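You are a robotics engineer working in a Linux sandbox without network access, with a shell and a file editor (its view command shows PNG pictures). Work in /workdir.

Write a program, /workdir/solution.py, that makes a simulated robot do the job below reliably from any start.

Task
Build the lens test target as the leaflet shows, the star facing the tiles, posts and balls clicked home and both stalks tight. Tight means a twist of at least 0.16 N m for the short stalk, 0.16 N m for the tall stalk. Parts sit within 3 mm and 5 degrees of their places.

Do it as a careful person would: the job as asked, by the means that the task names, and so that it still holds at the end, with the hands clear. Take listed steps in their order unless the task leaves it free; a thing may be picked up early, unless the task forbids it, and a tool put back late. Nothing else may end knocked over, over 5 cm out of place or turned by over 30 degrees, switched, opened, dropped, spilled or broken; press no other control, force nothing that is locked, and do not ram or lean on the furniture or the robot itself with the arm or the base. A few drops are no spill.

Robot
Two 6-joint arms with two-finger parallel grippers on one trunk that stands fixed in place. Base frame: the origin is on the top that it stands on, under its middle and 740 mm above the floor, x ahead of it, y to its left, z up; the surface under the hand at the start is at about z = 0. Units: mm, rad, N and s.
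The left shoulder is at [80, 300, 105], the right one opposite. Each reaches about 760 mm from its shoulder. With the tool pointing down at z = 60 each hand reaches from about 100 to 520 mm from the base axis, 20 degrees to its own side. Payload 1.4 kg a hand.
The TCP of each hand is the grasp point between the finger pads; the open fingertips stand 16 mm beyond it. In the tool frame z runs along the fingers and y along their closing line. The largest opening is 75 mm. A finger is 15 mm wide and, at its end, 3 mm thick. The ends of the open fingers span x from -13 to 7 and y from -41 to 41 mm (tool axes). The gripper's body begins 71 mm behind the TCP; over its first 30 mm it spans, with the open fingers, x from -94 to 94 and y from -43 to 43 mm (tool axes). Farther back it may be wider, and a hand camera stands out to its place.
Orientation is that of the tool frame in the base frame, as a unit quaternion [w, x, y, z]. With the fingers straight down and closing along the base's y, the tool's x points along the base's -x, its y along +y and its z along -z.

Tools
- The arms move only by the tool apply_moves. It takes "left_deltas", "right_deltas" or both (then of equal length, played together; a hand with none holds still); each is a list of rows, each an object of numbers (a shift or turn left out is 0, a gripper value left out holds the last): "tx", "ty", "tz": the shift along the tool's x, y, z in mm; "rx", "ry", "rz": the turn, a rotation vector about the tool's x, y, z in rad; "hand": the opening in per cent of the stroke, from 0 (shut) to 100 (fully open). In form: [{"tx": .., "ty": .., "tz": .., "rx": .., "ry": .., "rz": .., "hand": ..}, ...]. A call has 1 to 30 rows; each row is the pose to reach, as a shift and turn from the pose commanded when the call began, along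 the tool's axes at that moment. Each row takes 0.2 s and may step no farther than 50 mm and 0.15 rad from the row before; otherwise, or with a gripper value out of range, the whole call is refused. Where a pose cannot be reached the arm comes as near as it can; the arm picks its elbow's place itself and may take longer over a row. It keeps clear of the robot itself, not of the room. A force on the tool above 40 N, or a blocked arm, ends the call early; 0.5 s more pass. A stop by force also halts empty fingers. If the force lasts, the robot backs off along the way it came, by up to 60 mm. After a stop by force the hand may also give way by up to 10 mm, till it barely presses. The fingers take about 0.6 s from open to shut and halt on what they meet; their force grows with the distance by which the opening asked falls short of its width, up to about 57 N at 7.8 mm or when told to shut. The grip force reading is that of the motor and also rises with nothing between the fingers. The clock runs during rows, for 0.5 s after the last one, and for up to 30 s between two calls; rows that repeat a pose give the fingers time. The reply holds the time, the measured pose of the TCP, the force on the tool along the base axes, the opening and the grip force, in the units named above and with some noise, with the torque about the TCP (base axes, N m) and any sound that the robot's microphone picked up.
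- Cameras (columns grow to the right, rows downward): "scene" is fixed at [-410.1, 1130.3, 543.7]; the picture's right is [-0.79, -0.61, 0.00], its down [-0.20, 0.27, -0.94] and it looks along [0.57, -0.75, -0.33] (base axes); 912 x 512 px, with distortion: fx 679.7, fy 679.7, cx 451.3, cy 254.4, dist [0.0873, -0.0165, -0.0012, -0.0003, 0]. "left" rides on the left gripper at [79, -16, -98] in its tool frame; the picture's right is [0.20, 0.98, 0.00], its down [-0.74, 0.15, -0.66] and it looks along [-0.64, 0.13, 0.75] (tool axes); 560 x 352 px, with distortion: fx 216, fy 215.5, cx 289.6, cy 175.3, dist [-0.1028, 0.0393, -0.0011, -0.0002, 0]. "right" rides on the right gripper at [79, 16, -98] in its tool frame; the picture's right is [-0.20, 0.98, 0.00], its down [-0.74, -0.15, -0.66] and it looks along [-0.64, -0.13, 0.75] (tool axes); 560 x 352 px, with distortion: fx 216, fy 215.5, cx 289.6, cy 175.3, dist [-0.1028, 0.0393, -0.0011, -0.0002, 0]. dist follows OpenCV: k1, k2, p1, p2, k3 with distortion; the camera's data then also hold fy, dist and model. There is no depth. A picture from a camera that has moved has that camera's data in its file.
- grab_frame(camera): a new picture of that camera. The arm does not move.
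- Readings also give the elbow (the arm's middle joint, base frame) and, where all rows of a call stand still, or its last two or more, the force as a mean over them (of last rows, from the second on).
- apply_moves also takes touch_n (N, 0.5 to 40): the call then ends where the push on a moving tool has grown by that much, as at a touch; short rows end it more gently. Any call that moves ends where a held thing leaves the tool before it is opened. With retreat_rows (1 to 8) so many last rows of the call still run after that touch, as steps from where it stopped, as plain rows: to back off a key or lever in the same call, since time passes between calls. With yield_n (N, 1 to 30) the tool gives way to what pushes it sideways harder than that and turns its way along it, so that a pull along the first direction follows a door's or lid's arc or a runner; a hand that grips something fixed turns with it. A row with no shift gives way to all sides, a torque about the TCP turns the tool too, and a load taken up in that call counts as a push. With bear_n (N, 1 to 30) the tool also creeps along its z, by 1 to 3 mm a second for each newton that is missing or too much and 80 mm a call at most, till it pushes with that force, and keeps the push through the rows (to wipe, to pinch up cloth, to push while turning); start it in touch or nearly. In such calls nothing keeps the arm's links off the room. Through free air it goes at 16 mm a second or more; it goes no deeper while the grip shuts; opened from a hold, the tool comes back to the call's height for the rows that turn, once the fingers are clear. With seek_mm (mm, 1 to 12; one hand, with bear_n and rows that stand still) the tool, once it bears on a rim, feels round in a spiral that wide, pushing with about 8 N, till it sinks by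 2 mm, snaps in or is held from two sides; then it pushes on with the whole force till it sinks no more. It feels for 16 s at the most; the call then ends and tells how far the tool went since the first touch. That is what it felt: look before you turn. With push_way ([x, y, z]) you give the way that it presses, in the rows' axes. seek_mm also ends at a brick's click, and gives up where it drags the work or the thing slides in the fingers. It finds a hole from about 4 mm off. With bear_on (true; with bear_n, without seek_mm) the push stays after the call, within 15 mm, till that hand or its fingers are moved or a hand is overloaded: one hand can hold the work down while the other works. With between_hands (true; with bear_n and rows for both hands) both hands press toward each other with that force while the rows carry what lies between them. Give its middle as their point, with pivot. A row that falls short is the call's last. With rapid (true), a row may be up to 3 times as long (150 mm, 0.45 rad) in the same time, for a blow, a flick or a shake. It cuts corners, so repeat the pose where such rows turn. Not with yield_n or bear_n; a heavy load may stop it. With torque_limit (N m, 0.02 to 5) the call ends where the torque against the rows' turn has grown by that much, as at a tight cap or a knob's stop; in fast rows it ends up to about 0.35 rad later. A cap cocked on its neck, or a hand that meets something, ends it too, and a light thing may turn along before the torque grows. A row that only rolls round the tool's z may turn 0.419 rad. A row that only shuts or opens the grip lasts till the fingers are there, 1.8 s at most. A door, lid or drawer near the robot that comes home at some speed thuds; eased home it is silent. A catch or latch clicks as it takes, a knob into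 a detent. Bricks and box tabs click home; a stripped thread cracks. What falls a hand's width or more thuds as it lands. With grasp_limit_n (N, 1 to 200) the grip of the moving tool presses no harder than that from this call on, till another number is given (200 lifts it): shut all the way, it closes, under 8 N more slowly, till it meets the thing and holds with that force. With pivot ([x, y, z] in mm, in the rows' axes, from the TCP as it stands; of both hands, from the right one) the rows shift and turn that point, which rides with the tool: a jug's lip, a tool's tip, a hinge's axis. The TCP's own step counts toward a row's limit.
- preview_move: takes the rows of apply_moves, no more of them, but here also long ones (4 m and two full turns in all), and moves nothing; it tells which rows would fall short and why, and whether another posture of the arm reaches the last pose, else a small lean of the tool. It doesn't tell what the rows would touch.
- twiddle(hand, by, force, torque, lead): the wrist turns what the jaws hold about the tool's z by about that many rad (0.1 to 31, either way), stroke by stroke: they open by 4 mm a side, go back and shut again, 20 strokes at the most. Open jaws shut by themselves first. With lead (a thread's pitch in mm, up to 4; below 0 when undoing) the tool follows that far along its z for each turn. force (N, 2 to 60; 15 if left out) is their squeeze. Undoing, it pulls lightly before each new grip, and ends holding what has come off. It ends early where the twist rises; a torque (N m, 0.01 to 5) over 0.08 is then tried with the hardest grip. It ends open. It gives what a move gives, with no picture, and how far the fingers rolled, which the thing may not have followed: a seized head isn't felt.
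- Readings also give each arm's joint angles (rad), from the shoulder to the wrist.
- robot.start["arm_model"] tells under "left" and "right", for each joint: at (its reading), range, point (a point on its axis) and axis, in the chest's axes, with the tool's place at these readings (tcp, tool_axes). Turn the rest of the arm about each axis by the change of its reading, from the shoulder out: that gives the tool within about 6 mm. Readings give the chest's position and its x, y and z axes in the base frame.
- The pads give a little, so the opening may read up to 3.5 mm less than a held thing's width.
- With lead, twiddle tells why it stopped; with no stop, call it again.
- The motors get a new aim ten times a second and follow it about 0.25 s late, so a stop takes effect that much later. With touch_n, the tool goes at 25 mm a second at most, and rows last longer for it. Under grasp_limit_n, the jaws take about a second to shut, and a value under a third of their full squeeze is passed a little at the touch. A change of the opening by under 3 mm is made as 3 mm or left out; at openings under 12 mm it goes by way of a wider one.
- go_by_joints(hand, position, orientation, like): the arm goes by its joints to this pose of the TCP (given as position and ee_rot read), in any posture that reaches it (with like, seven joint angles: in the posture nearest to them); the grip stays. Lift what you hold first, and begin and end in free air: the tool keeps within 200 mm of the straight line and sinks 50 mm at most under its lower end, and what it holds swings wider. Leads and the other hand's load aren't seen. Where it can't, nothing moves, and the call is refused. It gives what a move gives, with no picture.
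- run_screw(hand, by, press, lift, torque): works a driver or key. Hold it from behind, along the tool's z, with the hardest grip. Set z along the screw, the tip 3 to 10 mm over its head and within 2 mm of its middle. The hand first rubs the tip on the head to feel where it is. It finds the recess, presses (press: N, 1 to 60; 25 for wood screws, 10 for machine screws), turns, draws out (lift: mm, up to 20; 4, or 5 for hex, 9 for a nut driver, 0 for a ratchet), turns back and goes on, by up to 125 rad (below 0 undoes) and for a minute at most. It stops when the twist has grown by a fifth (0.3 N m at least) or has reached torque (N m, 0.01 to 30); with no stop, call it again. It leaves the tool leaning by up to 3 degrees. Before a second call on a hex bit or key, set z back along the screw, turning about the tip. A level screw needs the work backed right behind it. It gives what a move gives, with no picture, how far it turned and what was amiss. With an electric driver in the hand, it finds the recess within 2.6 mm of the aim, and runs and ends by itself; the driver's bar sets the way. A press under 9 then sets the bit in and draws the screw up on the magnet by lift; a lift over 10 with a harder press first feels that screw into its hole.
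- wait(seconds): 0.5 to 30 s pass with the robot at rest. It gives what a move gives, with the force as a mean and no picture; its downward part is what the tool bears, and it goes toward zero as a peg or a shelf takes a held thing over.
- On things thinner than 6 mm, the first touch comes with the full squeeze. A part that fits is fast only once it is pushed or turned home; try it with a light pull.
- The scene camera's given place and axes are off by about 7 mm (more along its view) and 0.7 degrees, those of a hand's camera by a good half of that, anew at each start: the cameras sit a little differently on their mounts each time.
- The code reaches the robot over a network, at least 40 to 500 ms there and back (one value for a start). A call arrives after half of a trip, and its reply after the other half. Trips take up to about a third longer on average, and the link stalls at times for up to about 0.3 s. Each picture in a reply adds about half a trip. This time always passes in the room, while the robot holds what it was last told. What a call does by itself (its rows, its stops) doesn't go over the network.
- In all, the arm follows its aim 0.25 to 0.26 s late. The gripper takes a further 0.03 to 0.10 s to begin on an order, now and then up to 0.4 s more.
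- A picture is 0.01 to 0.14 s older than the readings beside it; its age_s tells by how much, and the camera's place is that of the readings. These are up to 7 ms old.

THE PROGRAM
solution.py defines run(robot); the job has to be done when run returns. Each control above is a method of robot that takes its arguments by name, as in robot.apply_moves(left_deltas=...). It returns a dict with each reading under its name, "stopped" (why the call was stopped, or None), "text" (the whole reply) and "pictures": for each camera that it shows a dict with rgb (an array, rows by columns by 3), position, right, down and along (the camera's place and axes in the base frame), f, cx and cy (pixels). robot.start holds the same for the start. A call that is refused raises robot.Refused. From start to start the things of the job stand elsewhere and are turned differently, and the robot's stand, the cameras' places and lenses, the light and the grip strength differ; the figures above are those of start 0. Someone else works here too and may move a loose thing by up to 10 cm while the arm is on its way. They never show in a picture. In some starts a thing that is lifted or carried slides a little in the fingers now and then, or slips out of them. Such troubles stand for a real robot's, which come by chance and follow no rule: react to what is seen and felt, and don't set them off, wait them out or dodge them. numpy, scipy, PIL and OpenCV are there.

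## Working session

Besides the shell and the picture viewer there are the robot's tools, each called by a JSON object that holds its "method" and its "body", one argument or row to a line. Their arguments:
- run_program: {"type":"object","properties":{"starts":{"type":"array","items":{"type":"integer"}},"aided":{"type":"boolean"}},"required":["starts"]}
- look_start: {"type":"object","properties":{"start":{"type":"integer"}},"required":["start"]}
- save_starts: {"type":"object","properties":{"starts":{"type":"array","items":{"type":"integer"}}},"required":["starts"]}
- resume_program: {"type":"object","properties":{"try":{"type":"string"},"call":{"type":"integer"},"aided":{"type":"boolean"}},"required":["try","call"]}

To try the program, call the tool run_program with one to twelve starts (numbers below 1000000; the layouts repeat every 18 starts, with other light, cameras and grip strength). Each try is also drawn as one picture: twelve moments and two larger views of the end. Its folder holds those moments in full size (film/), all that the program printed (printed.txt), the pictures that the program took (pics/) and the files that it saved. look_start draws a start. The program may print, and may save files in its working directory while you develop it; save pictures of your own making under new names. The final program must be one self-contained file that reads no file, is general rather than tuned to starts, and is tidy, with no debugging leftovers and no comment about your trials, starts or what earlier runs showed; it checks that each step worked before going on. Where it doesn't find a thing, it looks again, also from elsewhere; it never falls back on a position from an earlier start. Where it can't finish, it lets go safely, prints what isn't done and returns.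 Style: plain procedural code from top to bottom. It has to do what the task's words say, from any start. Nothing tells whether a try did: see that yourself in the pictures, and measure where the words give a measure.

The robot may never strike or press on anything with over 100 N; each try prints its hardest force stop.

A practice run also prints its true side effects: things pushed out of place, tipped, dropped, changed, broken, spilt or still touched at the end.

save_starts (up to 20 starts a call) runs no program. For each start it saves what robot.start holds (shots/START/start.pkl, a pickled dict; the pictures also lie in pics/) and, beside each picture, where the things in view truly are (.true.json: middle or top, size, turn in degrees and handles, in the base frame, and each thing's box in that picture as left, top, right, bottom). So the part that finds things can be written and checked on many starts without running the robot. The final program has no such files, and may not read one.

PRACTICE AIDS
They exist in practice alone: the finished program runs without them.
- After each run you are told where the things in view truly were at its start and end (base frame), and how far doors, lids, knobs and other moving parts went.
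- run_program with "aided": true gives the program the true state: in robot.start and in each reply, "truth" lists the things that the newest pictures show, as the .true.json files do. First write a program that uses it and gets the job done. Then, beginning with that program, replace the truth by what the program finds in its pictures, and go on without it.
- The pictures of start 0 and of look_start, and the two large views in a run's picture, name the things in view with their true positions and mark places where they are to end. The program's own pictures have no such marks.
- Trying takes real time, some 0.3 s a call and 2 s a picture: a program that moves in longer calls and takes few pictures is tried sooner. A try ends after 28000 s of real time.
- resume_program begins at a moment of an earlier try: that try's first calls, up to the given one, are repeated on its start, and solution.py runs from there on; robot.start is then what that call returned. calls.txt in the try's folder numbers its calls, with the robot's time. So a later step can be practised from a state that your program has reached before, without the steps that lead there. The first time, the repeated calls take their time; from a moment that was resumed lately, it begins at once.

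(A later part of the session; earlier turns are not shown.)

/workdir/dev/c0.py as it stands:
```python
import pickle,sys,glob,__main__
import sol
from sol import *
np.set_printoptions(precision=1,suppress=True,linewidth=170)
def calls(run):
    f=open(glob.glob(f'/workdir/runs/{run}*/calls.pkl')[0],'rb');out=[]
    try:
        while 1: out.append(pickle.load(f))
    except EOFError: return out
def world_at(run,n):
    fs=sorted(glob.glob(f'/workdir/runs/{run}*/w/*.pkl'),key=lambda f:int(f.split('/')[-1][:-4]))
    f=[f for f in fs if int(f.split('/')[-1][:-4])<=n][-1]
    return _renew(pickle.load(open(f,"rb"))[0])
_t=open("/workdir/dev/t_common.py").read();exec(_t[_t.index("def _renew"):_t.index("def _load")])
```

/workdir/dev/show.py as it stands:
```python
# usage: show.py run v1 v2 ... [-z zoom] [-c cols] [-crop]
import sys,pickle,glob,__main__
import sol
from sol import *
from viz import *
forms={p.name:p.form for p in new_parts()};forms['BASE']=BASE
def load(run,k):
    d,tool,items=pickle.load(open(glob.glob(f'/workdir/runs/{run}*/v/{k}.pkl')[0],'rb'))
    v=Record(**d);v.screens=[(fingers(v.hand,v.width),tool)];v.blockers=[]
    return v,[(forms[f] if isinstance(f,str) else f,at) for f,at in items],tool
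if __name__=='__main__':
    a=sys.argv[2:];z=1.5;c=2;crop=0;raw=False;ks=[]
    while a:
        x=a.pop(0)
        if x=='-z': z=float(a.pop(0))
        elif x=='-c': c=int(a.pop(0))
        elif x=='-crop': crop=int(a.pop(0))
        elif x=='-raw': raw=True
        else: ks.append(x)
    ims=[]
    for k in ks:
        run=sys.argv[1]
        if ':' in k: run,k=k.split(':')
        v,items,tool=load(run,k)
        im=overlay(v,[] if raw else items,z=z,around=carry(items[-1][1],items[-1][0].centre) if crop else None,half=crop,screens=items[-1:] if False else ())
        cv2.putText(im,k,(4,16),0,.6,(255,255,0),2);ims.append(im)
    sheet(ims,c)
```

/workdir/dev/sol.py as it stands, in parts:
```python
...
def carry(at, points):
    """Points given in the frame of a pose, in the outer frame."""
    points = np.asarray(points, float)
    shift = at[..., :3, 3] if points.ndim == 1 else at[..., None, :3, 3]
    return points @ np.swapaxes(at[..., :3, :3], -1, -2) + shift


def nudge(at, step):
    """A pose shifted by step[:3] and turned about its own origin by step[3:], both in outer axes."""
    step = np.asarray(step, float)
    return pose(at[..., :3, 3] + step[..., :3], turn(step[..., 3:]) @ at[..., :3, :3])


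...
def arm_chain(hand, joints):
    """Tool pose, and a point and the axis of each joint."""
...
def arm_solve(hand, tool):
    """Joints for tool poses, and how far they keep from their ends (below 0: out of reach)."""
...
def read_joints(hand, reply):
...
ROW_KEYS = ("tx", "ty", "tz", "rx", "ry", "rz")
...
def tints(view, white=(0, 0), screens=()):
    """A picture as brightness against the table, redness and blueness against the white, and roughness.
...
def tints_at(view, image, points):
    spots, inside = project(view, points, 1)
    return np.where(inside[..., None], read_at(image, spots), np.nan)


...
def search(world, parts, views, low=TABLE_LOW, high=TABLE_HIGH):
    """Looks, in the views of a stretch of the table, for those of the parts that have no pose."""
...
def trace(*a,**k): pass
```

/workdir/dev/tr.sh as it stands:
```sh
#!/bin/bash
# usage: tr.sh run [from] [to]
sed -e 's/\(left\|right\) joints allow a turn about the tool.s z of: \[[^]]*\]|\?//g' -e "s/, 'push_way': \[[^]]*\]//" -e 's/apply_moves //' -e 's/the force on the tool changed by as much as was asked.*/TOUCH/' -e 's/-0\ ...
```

```bash
cd /workdir/src; cat 72_base.py; cd ../dev;  W=190 ./tr.sh 032_start38 898 1100 | cut -c1-190 | head -30; cat viz.py
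```

```text
# ---------------------------------------------------------------- finding the base and calibrating on it

def measure_mount(arm, views):
    """Finds from the fingers' outline how the camera sits on the gripper."""
    views = [Record(**dict(vars(view), at=camera_mount(arm.name), screens=[])) for view in views]
    same = [view for view in views if abs(view.width - views[0].width) < 0.5][:3]
    anchor, prior = np.eye(4), belief(4, 0.4)
    starts = pose(list(itertools.product((-4, 0, 4), (-3, 3), (-4, 0, 4))))
    at = fits(fingers(arm.name, views[0].width), starts, same, (12, 8, 5, 3), prior, anchor).at
    for view in views:
        result = fit_shape(fingers(arm.name, view.width), at, [view], (3, 2), prior, anchor)
        if result.support > 0.5:
            at, anchor, prior = result.at, result.at, prior + result.info
    arm.mount = inverse(at) @ camera_mount(arm.name)


def level_grid(step, low, high):
    x, y = np.meshgrid(np.arange(low[0], high[0], step), np.arange(low[1], high[1], step), indexing="ij")
    return np.stack([x, y, 0 * x], -1).astype(float)


def tints(view, white=(0, 0), screens=()):
    """A picture as brightness against the table, redness and blueness against the white, and roughness.
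    It holds NaN where the robot or the screens hide the table."""
    height, width = view.rgb.shape[:2]
    spots = np.stack(np.meshgrid(np.arange(1.5, width, 4), np.arange(1.5, height, 4)), -1)
    flat = (spots - view.lens[2:]) / view.lens[:2]
    for _ in range(4):
        flat = flat + 0.8 * (spots - pixels(view, flat)) / view.lens[:2]
    rays = np.dstack([flat, np.ones(flat.shape[:2])]).reshape(-1, 3) @ view.at[:3, :3].T
    ground = view.at[:3, 3] + rays * view.at[2, 3] / np.maximum(-rays[:, 2:], 0.1)
    clear = unscreened(view, ground, view.screens + list(screens), 2).reshape(spots.shape[:2])
    table = clear & (np.abs(ground - [280, 0, 0]) < [340, 760, 1]).all(1).reshape(clear.shape)
    red, green, blue = cv2.split(np.log(cv2.GaussianBlur(view.rgb.astype(np.float32), (0, 0), 0.8) + 3))
    level = np.percentile(green[2::4, 2::4][table if table.any() else ~table], 65)
    rough = cv2.blur(np.abs(green - cv2.blur(green, (5, 5))), (5, 5))
    image = np.dstack([green - level, red - green - white[0], blue - green - white[1], rough]).astype(np.float32)
    image[cv2.resize(clear.astype(np.float32), (width, height)) < 0.9] = np.nan
    return image


def tints_at(view, image, points):
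    spots, inside = project(view, points, 1)
    return np.where(inside[..., None], read_at(image, spots), np.nan)


def mean_seen(values, least=0.3):
    """The mean over the first axis of all that is not NaN."""
    return np.nansum(values, 0) / (np.isfinite(values).sum(0) + least)


def swept(field, points, values, yaw, step):
    """For each cell of a level field, the sum of the values times the field at the points round it."""
    cells = np.round(points[:, :2] @ turn(yaw * EZ)[:2, :2].T / step).astype(int)
    half = np.abs(cells).max()
    kernel = np.zeros((2 * half + 1, 2 * half + 1), np.float32)
    np.add.at(kernel, tuple((cells + half).T), values)
    return cv2.filter2D(field.astype(np.float32), -1, kernel, borderType=cv2.BORDER_CONSTANT)


def plate_likeness(image):
    """The plate is darker and less red than the table and the mat."""
    return np.clip(-2 * (image[..., :1] + image[..., 1:2]), 0, 1)


def guess_base(views):
    """The place of the plate, as far as uncalibrated views tell it."""
    grid = level_grid(6, (60, -660), (660, 660)) + BASE_TOP * EZ
    dark = mean_seen(np.array([plate_likeness(tints_at(view, tints(view), grid))[..., 0] for view in views]))
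    patch = level_grid(3, (-135, -185), (136, 186)).reshape(-1, 3)
    inside = (np.abs(patch[:, :2]) < BASE.high[:2]).all(1)
    yaws = np.arange(-40, 41, 4) * DEG
    scores = np.array([swept(dark, patch, np.where(inside, 1 / inside.sum(), -1 / (~inside).sum()), yaw, 6) for yaw in yaws])
    yaw, i, j = np.unravel_index(scores.argmax(), scores.shape)
    return pose(grid[i, j], turn(yaws[yaw] * EZ))


def likely_turns(view, base):
    """The few poses of the base, turned about the camera, whose outline best parts dark from light."""
    edge = BASE.solids[0].edges[::3]
    edge = edge[np.abs(edge[:, 2] + 0.4) < 0.01]
    outward = edge[:, 6:9] * [1, 1, 0] + edge[:, 9:12] * [1, 1, 0]
    steps = itertools.product(np.arange(-0.14, 0.15, 0.02), np.arange(-0.14, 0.15, 0.02), np.arange(-0.2, 0.21, 0.04))
    poses = view.at @ pose(rot=turn(list(steps))) @ inverse(view.at) @ base
    image = plate_likeness(tints(view))
    inner, outer = (tints_at(view, image, carry(poses, edge[:, :3] + out * outward))[..., 0] for out in (-7, 14))
    return poses[np.argsort(-mean_seen((inner - outer).T, 8))[[0, 4, 12]]]


def sight_base(world, arm, view, wide=False):
    """Fits the base in one view. A good fit joins the arm's sightings."""
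    aim_view(arm, view)
    prior, screens = belief(15, 3), loose_things(world)
    if len(seen_edges(view, BASE, world.base, screens)[0]) < (200 if wide else 60):
        return
    if wide:
        result = fits(BASE, likely_turns(view, world.base), [view], (10, 7, 5, 3, 2), prior)
    else:
        starts = view.at @ pose(rot=turn(ring(0.025, 0, count=5))) @ inverse(view.at) @ world.base
        result = fits(BASE, [world.base, *starts], [view], (6, 4, 3, 2), prior, world.base, screens)
    if result.support > 0.45 and result.count >= 60:
        arm.sightings.append(Record(joints=view.joints, play=view.play, base=world.base, seen=inverse(view.at) @ result.at,
                                    noise=np.linalg.inv(result.info + prior)))


def resight(world, views, wide=False):
    """Calibrates both arms anew on these views."""
    for arm in world.arms.values():
        arm.sightings = []
        for view in views:
            if view.hand == arm.name:
                sight_base(world, arm, view, wide)
        calibrate(arm)
    for view in views:
        aim_view(world.arms[view.hand], view)


def study_base(world, arm):
    """More pictures of the base, each from where the arm's calibration is most in doubt."""
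    park(world, world.arms[OTHER[arm.name]])
    joints, cameras = viewpoints(world, arm, world.base[:3, 3], 190, 360)
    joints = joints[(unit(cameras[:, :3, 3] - world.base[:3, 3])[:, 2] > 0.5) & (arm_chain(arm.name, joints)[0][:, 2, 3] > 100)]
    slopes, views = [fault_slopes(arm, row, 0, arm_chain(arm.name, row)[0][:3, 3])[:3] for row in joints], []
    for _ in range(min(6, len(joints))):
        index = np.argmax([np.trace(slope @ arm.doubt @ slope.T) for slope in slopes])
        slopes[index] = 0 * slopes[index]
        with contextlib.suppress(NoWay):
            travel(world, arm, joints[index], 13)
            views.append(snap(world, arm))
            sight_base(world, arm, views[-1])
            calibrate(arm)
    return views


def calibrate_on_base(world, views):
    """Finds the base, and with it the faults of both arms and the colour of the mat in their cameras."""
    world.base = guess_base(views)
    for wide in (True, True, False):
        resight(world, views, wide)
        drift = np.mean([gap(mounts(arm)[0] @ world.base, world.base) for arm in world.arms.values()], 0)
        world.base[:] = nudge(world.base, -drift * [1, 1, 0, 0, 0, 1])
        for arm in world.arms.values():
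            calibrate(arm)
    for view in views:
        aim_view(world.arms[view.hand], view)
    world.mat = world.base
    mat = level_grid(10, MAT.low + 20, MAT.high - 20).reshape(-1, 3) + MAT.high[2] * EZ
    mat = carry(world.mat, mat[np.abs(mat[:, 1]) > BASE.high[1] + 30])
    for arm in world.arms.values():
        arm.white = np.nanmedian(np.vstack([tints_at(view, tints(view), mat) for view in views if view.hand == arm.name]), 0)[1:3]
898 base 0.65 306 [0.3 1.1 -0.2 0.3 0.1 0.1] <v211>
898 base 0.79 473 [-0.1 0.2 -0.3 -0.1 0.1 0.1] <v212>
898 base 0.78 529 [-0.1 0.5 0.3 0.2 0 -0.1] <v213>
898 base 0.72 232 [0.6 0.3 0.4 0.1 0 -0.1] <v214>
898 seated grey ball 0.18 266 free 0.27 <v215>
898 TROUBLE grey ball the grey ball does not sit in its place
898 == saved grey ball
906 FIND grey ball 0 4 False
954 FIND grey ball 1 20 False
964 FIND grey ball 2 4 False
1007 FIND grey ball 3 18 False
1007 TROUBLE grey ball the grey ball is nowhere to be seen
1007 == saved grey ball
1016 FIND grey ball 0 4 False
1055 FIND grey ball 1 17 False
1064 FIND grey ball 2 4 False
import numpy as np,cv2,sol
from geo import sheet
np.set_printoptions(precision=2,suppress=True,linewidth=170)
def overlay(view,items,z=2,box=None,gain=1.4,around=None,half=70,raw=False,screens=()):
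    a=(255*np.clip(view.rgb/255.*gain,0,1)**0.8).astype(np.uint8);o=np.zeros(2)
    if around is not None:
        u=sol.project(view,np.array(around,float))[0].round().astype(int);H,W=a.shape[:2]
        x=int(np.clip(u[0]-half,0,W-2*half));y=int(np.clip(u[1]-half,0,H-2*half));box=(x,y,x+2*half,y+2*half)
    if box: a=a[box[1]:box[3],box[0]:box[2]];o=np.array(box[:2])
    a=np.ascontiguousarray(cv2.resize(a,None,fx=z,fy=z,interpolation=cv2.INTER_CUBIC))
    cols=[(255,0,0),(0,255,0),(0,200,255),(255,0,255),(255,255,0)]
    for k,(form,at) in enumerate(items):
        keep=view.screens
        if raw: view.screens=[]
        P=sol.seen_edges(view,form,at,screens)[0];view.screens=keep
        for p in sol.project(view,sol.carry(at,P))[0]:
            cv2.circle(a,tuple(int(round(x)) for x in ((p-o+.5)*z-.5)*8),4 if z<3 else 7,cols[k%5],-1,cv2.LINE_AA,3)
    return a
```

```bash
cd /workdir/dev; export OMP_NUM_THREADS=1; cat > fb.py <<'EOF'
from c0 import *
from show import load
from viz import *
import glob,re
# plate tints over many runs
rows=[]
for run in ('032_start36','032_start37','032_start38','032_start39','032_start40','032_start46','030_start30','030_start31','030_start32','030_start33','030_start34','030_start35'):
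    w=world_at(run,400)
    L=[l for l in open(f'/workdir/runs/{run}/trace.txt') if re.match(r'\d+ base',l)]
    vals=[]
    for l in L[:60:3]:
        k=int(re.search(r'<v(\d+)',l).group(1));v,items,tool=load(run,k);v.at=v.at
        at=items[0][1]
        pts=carry(at,np.array([(x,y,0) for x in (-90,-30,50,90) for y in (-140,-80,80,140)],float))
        im=tints(v,w.arms[v.hand].white);t=tints_at(v,im,pts);vals.append(t)
    vals=np.vstack(vals);print(run,np.nanmedian(vals,0).round(2),(np.nanpercentile(vals,80,0)-np.nanpercentile(vals,20,0)).round(2)/1.7)
EOF
sed -i 's/^np.set_print.*//' fb.py; python3 - <<'EOF'
import numpy as np
exec(open('/workdir/dev/fb.py').read().replace("rows=[]","np.set_printoptions(precision=2,suppress=True)"))
w=world_at('032_start38',898)
for k in (206,207,208,209,211,212,213,214):
    v,items,tool=load('032_start38',k)
    print(k,v.hand,v.at[:3,3])
EOF
python3 show.py 032_start38 206 207 208 209 211 212 213 214 -c 3 -z 1 -raw
```

```text
032_start36 [-0.45 -0.07  0.16  0.02] [0.39 0.02 0.03 0.02]
032_start37 [-0.35 -0.07  0.16  0.  ] [0.36 0.01 0.02 0.01]
032_start38 [-0.35 -0.06  0.16  0.01] [0.25 0.02 0.02 0.04]
032_start39 [-0.48 -0.07  0.16  0.02] [0.42 0.02 0.04 0.02]
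032_start40 [-0.39 -0.06  0.16  0.02] [0.42 0.02 0.04 0.03]
032_start46 [-0.34 -0.08  0.16  0.01] [0.35 0.02 0.04 0.04]
030_start30 [-0.44 -0.08  0.16  0.01] [0.42 0.02 0.03 0.02]
030_start31 [-0.57 -0.07  0.16  0.02] [0.53 0.02 0.04 0.03]
030_start32 [-0.41 -0.07  0.16  0.01] [0.43 0.02 0.03 0.02]
030_start33 [-0.35 -0.08  0.16  0.01] [0.27 0.01 0.02 0.02]
030_start34 [-0.45 -0.07  0.16  0.02] [0.38 0.02 0.03 0.05]
030_start35 [-0.55 -0.07  0.15  0.01] [0.39 0.02 0.02 0.02]
206 right [235.37 -65.83 238.53]
207 right [ 355.95 -325.06  261.8 ]
208 right [ 292.99 -195.74  302.81]
209 right [ 194.93 -177.01  254.73]
211 right [ 263.98 -254.16  258.9 ]
212 right [301.41 -56.91 289.3 ]
213 right [ 209.68 -131.32  257.21]
214 right [ 348.3  -229.33  342.67]
```

View /tmp/a.png

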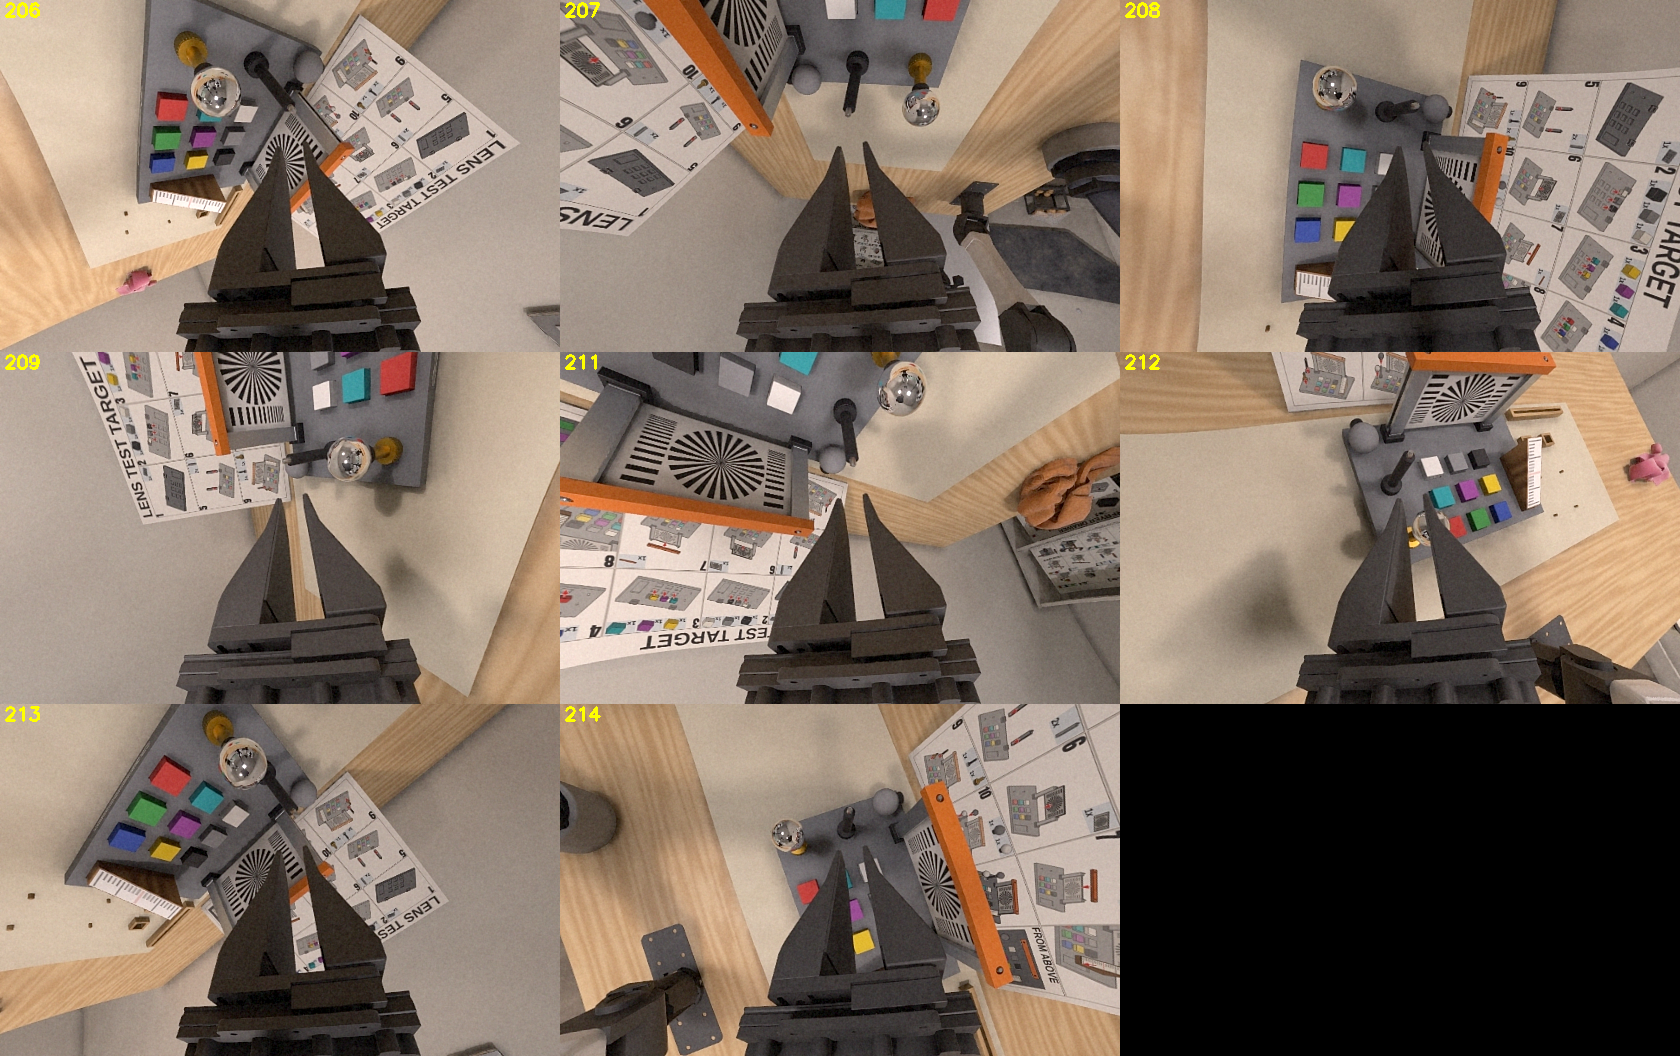

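```bash
cd /workdir/dev; export OMP_NUM_THREADS=1; W=200 ./tr.sh 032_start37 326 700 | grep -v "settle\|creep" | cut -c1-200 | head -70; tail -5 /workdir/runs/032_start37/trace.txt; W=200 ./tr.sh 032_start37 195 215 | cut -c1-200
```

```text
326 == saved star chart
326 PLAN star chart right 7.58 meet [-1.9 -68.6 54.3] [0.0 0.3 -0.9]
327 get clear 2
331 spot star chart 0.41 0.89 [1.0 0 0.8 0.3 -2.9 -0.2] <v70>
333    > {'touch_n': 12} F [0.6 -1.2 1.2] w 20.50 
337 far 0.86 [0.8 4.6 -6.3 10.6 -2.0 2.2]
337 in hand 0.82 68 [-0.8 -0.1 -0.2 -0.1 0.4 0.2] free 0.86 [-0.4 0.6 -1.6 -0.9 0.6 0.1] <v71>
339 far 0.68 [-15.1 -36.9 -13.2 -34.8 9.2 -27.4]
339 in hand 0.39 64 [0.5 0.2 0.5 0.1 -0.5 -0.1] free 0.68 [-15.1 -36.9 -13.2 -34.8 9.2 -27.4] <v72>
339 SLID
339 TROUBLE star chart there is no clear way for the left arm
339 == saved star chart
341 far 0.29 [0.8 -5.0 -30.5 -2.5 1.6 -1.8]
341 in hand 03 86 [0 0 0 -0.1 0 0.1] free 0.31 [-5.2 2.5 6.6 2.9 -0.3 2.1] <v73>
341 SLID
344 spot star chart 0.22 0.45 [8.2 -1.2 4.0 -0.4 -2.9 0.9] <v74>
346    > {'touch_n': 12} F [-3.5 14.1 9.9] w 19.80 
349 TROUBLE star chart the fingers did not get the star chart
349 == saved star chart
353 far 0.54 [4.2 -5.6 -17.7 -2.6 2.1 -6.8]
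353 in hand 02 81 [0.1 -0.1 0.3 -0.4 -0.2 0.1] free 0.47 [11.0 -4.4 -4.2 -1.5 0.1 -2.1] <v75>
353 SLID
356 spot star chart 0.10 0.28 [-1.3 0.2 -3.5 -0.2 3.7 0.2] <v76>
361    > {'touch_n': 12} F [-4.6 7.4 -5.1] w 19.80 
365 TROUBLE star chart the fingers did not get the star chart
365 == saved star chart
369 far 0.77 [5.5 -3.0 -22.7 -4.2 -0.6 -4.3]
369 in hand 0.38 89 [0.0 0.3 0.5 0.4 -0.2 0.1] free 0.70 [-3.5 3.0 8.0 4.6 -0.5 2.3] <v77>
369 SLID
372 spot star chart 0.15 0.35 [-0.8 -0.5 0.2 -1.6 -1.0 1.5] <v78>
377    > {'touch_n': 12} F [-2.7 5.1 2.5] w 19.80 
383 TROUBLE star chart the fingers did not get the star chart
383 == saved star chart
387 far 0.81 [4.9 -6.8 -18.8 -5.9 -1.0 -5.8]
387 in hand 0.58 82 [0.7 1.2 1.2 1.1 -0.8 0.6] free 0.81 [4.9 -6.8 -18.8 -5.9 -1.0 -5.8] <v79>
387 SLID
390 spot star chart 08 0.24 [2.0 -0.9 0.7 -0.4 1.2 -0.8] <v80>
393    > {'touch_n': 12} F [-2.8 3.8 -3.1] w 19.80 
397 TROUBLE star chart the fingers did not get the star chart
397 == saved star chart
401 far 0.32 [-5.8 1.9 -23.4 2.0 1.5 4.5]
401 in hand 0.14 134 [1.0 0.3 1.4 0.1 -1.0 0.2] free 0.36 [1.0 -1.4 3.1 -1.4 -1.0 0.7] <v81>
401 SLID
404 spot star chart 07 0.21 [0.7 -0.9 0.1 -0.1 -0.2 -1.0] <v82>
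407    > {'touch_n': 12} F [-4.5 5.0 -4.7] w 19.80 
411 TROUBLE star chart the fingers did not get the star chart
411 == saved star chart
415 far 03 [-1.6 3.6 -6.7 6.0 -3.1 3.0]
415 in hand 02 109 [0.0 0 0 0 0 0] free 03 [-2.4 -5.2 -0.2 -5.1 2.6 -2.4] <v83>
418 spot star chart 0.14 0.27 [1.3 -1.4 0.1 -1.3 -0.2 -0.5] <v84>
422    > {'touch_n': 12} F [2.9 0 2.9] w 19.80 
425 TROUBLE star chart the fingers did not get the star chart
425 == saved star chart
429 far 0.54 [0.4 1.0 -14.8 -1.5 0.4 -1.3]
429 in hand 0.28 109 [0.6 -0.1 0.1 -0.2 -0.5 0.3] free 0.68 [-0.3 -7.8 -5.0 -0.5 2.0 -2.0] <v85>
429 SLID
432 spot star chart 08 0.29 [2.1 -2.0 2.6 -2.0 0.4 -1.1] <v86>
436    > {'touch_n': 12} F [1.5 -0.7 2.3] w 20.20 stopped in row 4 (left hand): TOUCH
437    > {'touch_n': 12} F [3.7 -0.6 -0.1] w 20.20 stopped in row 3 (left hand): TOUCH
438    > {'touch_n': 12} F [3.4 -0.1 0.2] w 20.20 stopped in row 3 (left hand): TOUCH
439    > {'touch_n': 12} F [-1.9 1.9 -1.5] w 20.20 stopped in row 4 (left hand): TOUCH
440    > {'touch_n': 12} F [1.0 -1.1 1.4] w 20.20 stopped in row 5 (left hand): TOUCH
441    > {'touch_n': 12} F [0.7 -0.3 0.8] w 20.20 stopped in row 5 (left hand): TOUCH
442 TROUBLE star chart the fingers did not get the star chart
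442 == saved star chart
446 far 0.49 [1.3 -17.6 -22.5 -6.7 1.2 -3.0]
446 in hand 01 133 [0.0 0 0 -0.1 0 0.1] free 0.49 [1.3 -17.6 -22.5 -6.7 1.2 -3.0] <v87>
446 SLID
449 spot star chart 0.10 0.23 [-4.3 -2.8 -2.7 -3.6 2.9 -2.5] <v88>
451    > {'touch_n': 12} F [0.4 1.5 -1.4] w 20.20 stopped in row 5 (left hand): TOUCH
461   settle [1.7 -1.1 -0.9] [0.3 0.4 0.2]
462   settle [0.2 -0.6 -0.5] [-0.1 0.1 0.1]
463    > apply_moves {'touch_n': 12} F [2.1 -2.0 3.5] w 20.20 left joints allow a turn about the tool's z of: [1.396, -2.618]|stopped in row 3 (left hand): the force on the tool changed by as much as was asked; the commanded pose now lies on the row's line, as far along as the tool got
464 TROUBLE star chart the fingers did not get the star chart
467 == saved end
195 over [1.0 0.1 -0.4 0 -0.1 -0.2] F [-0.3 -0.7 5.9] -> 0.71
195 over [1.0 0.1 -0.4 0 -0.1 -0.2] F [-0.3 -0.7 5.9] -> 0.71
196 over [0.8 0.1 0.3 0.1 -0.1 -0.2] F [1.1 -1.9 4.8] -> 1.13
199 base 0.72 294 [-0.4 1.0 0.2 0.2 0.1 0] <v35>
199 seated teal tile 0.91 37 free 0.94 <v36>
199 miss teal tile [-0.5 2.2 4.3 1.5 -2.7 0.7]
199 == saved blue tile
199 PLAN blue tile left 0.55 direct [-2.9 0 25.2] [0.2 0 -1.0]
202 spot blue tile 0.61 0.84 [0.1 1.5 -0.6 -0.6 -0.2 0.2] <v37>
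203   settle [1.4 0.5 -1.3] [-0.3 0 0.2]
204   settle [0.6 0.7 0.6] [0 0 0]
205    > {'touch_n': 12} F [-5.8 -2.5 -0.2] w 43.90 
205   settle [-1.5 -0.4 0.4] [-0.1 0.1 0]
208 in hand 0.88 47 [-0.6 -0.1 0 -0.2 0.2 -0.3] free 0.91 [-0.9 -0.4 0.7 -0.5 0.6 -0.6] <v38>
209 TROUBLE blue tile the left arm was held up (it fell short)
209 == saved blue tile
209 travel left 2
210    > {} F [2.8 -1.2 -3.2] w 27.00 left hand out of reach, approached as far as the arm can: row 3 (row 3: joint 4 at its end (1 is at the shoulder); short by 11.0 mm and 0 rad)|
211 TROUBLE blue tile the left arm was held up (it fell short)
211 == saved blue tile
211 travel left 1
214 in hand 0.73 47 [-0.1 -0.1 -0.1 0.1 0.1 0] free 0.75 [0.5 0.4 -0.6 1.7 -2.3 -0.1] <v39>
214   creep [-3.7 1.4 -8.8 0.1 0.3 0.9]
215   creep [-1.1 1.5 -5.9 0.2 0.1 0.3]
```

```bash
cd /workdir/dev; export OMP_NUM_THREADS=1; python3 - <<'EOF'
from c0 import *
np.set_printoptions(precision=3,suppress=True)
C=calls('032_start37')
for n,k,kw,r in C[206:213]:
    print(n,k,len(kw.get('left_deltas',[])),read_joints('left',r),r['stopped'],[l for l in r['text'].splitlines() if not l.startswith(('left_','right_','chest'))])
    if k=='apply_moves' and n in(209,211):
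        j0=read_joints('left',C[n-2][3]);t0=arm_chain('left',j0)[0]
        for row in kw['left_deltas']:
            t=t0@nudge(np.eye(4),[row[x] for x in ROW_KEYS]);print('   ',*arm_solve('left',t))
EOF
```

```text
207 apply_moves 3 [ 0.493  0.616  1.348  1.122 -0.349  0.373] None ['clock: 439.2', "left joints allow a turn about the tool's z of: [2.443, -1.745]"]Traceback (most recent call last):
  File "<stdin>", line 5, in <module>
  File "/workdir/dev/sol.py", line 149, in read_joints
    angle, side = reply[hand + "_joint angles"], SIDE[hand]
                  ~~~~~^^^^^^^^^^^^^^^^^^^^^^^^
KeyError: 'left_joint angles'
```

```bash
cd /workdir/dev; export OMP_NUM_THREADS=1; python3 - <<'EOF'
from c0 import *
np.set_printoptions(precision=3,suppress=True)
C=calls('032_start37');j0=None
for n,k,kw,r in C[206:213]:
    if k!='apply_moves': continue
    print(n,k,len(kw.get('left_deltas',[])),read_joints('left',r),r['stopped'],[l for l in r['text'].splitlines() if not l.startswith(('left_','right_','chest'))])
    if n in(209,211):
        t0=arm_chain('left',j0)[0]
        for row in kw['left_deltas']:
            t=t0@nudge(np.eye(4),[row[x] for x in ROW_KEYS]);print('   ',*arm_solve('left',t))
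    j0=read_joints('left',r)
EOF
```

```text
207 apply_moves 3 [ 0.493  0.616  1.348  1.122 -0.349  0.373] None ['clock: 439.2', "left joints allow a turn about the tool's z of: [2.443, -1.745]"]
209 apply_moves 16 [-0.253  0.708  0.334  1.361 -0.136  0.803] None ['clock: 444.5', "left joints allow a turn about the tool's z of: [0.0, -1.222]"]
    [ 0.493  0.616  1.298  1.137 -0.343  0.365] 0.3032095112557131
    [ 0.485  0.617  1.197  1.169 -0.331  0.355] 0.2625833229601468
    [ 0.467  0.619  1.083  1.204 -0.317  0.353] 0.21695800048597055
    [ 0.437  0.621  0.971  1.238 -0.301  0.362] 0.17250743833421223
    [ 0.396  0.623  0.869  1.269 -0.284  0.38 ] 0.13135170820800662
    [ 0.346  0.626  0.778  1.297 -0.267  0.408] 0.09503571641841153
    [ 0.289  0.629  0.7    1.321 -0.251  0.441] 0.06402931324949859
    [ 0.229  0.632  0.635  1.34  -0.236  0.48 ] 0.0380738511504914
    [ 0.167  0.635  0.582  1.356 -0.22   0.52 ] 0.016632324507467145
    [ 0.102  0.638  0.538  1.369 -0.205  0.563] -0.0008300874350024801
    [ 0.037  0.641  0.503  1.379 -0.191  0.607] -0.014763634227402435
    [-0.03   0.644  0.476  1.387 -0.177  0.651] -0.02550858001050841
    [-0.097  0.646  0.457  1.392 -0.163  0.695] -0.033317935822957424
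    [-0.164  0.649  0.444  1.395 -0.149  0.739] -0.038364094501390916
    [-0.224  0.651  0.439  1.396 -0.136  0.778] -0.040605780452072984
    [-0.255  0.652  0.437  1.397 -0.13   0.797] -0.04128969607457668
210 apply_moves 4 [-0.251  0.7    0.251  1.443 -0.138  0.801] None ['clock: 446.1', 'left hand out of reach, approached as far as the arm can: row 3 (row 3: joint 4 at its end (1 is at the shoulder); short by 11.0 mm and 0.0 rad)', "left joints allow a turn about the tool's z of: [0.0, -1.222]"]
211 apply_moves 13 [0.214 0.106 1.692 1.334 0.159 1.437] None ['clock: 449.6', "left joints allow a turn about the tool's z of: [3.665, -0.524]"]
    [-0.24   0.662  0.285  1.468 -0.128  0.823] -0.10188533366778481
    [-0.207  0.615  0.392  1.459 -0.107  0.874] -0.05918313040343526
    [-0.168  0.569  0.519  1.438 -0.084  0.934] -0.008493437202260768
    [-0.129  0.523  0.646  1.416 -0.06   0.993] 0.04235227766736212
    [-0.09   0.477  0.774  1.394 -0.036  1.053] 0.09339060517764819
    [-0.051  0.43   0.902  1.373 -0.012  1.113] 0.1446599385669117
    [-0.011  0.384  1.031  1.351  0.012  1.173] 0.18413594184944748
    [0.028 0.338 1.158 1.329 0.035 1.232] 0.20566615899359575
    [0.066 0.293 1.281 1.308 0.058 1.29 ] 0.22654385864022486
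    [0.102 0.25  1.4   1.288 0.08  1.345] 0.24681164618981177
    [0.138 0.208 1.516 1.268 0.102 1.4  ] 0.26653173886917503
    [0.169 0.171 1.618 1.251 0.121 1.448] 0.2838579786900082
    [0.185 0.153 1.669 1.243 0.13  1.471] 0.2923826189811718
212 apply_moves 16 [-0.108 -0.497  1.788  1.219  0.017  0.012] None ['clock: 453.8', "left joints allow a turn about the tool's z of: [2.269, -2.269]"]
213 apply_moves 9 [ 0.174 -0.228  2.312  0.819  0.021  0.401] None ['clock: 456.4', "left joints allow a turn about the tool's z of: [2.618, -1.745]"]
```

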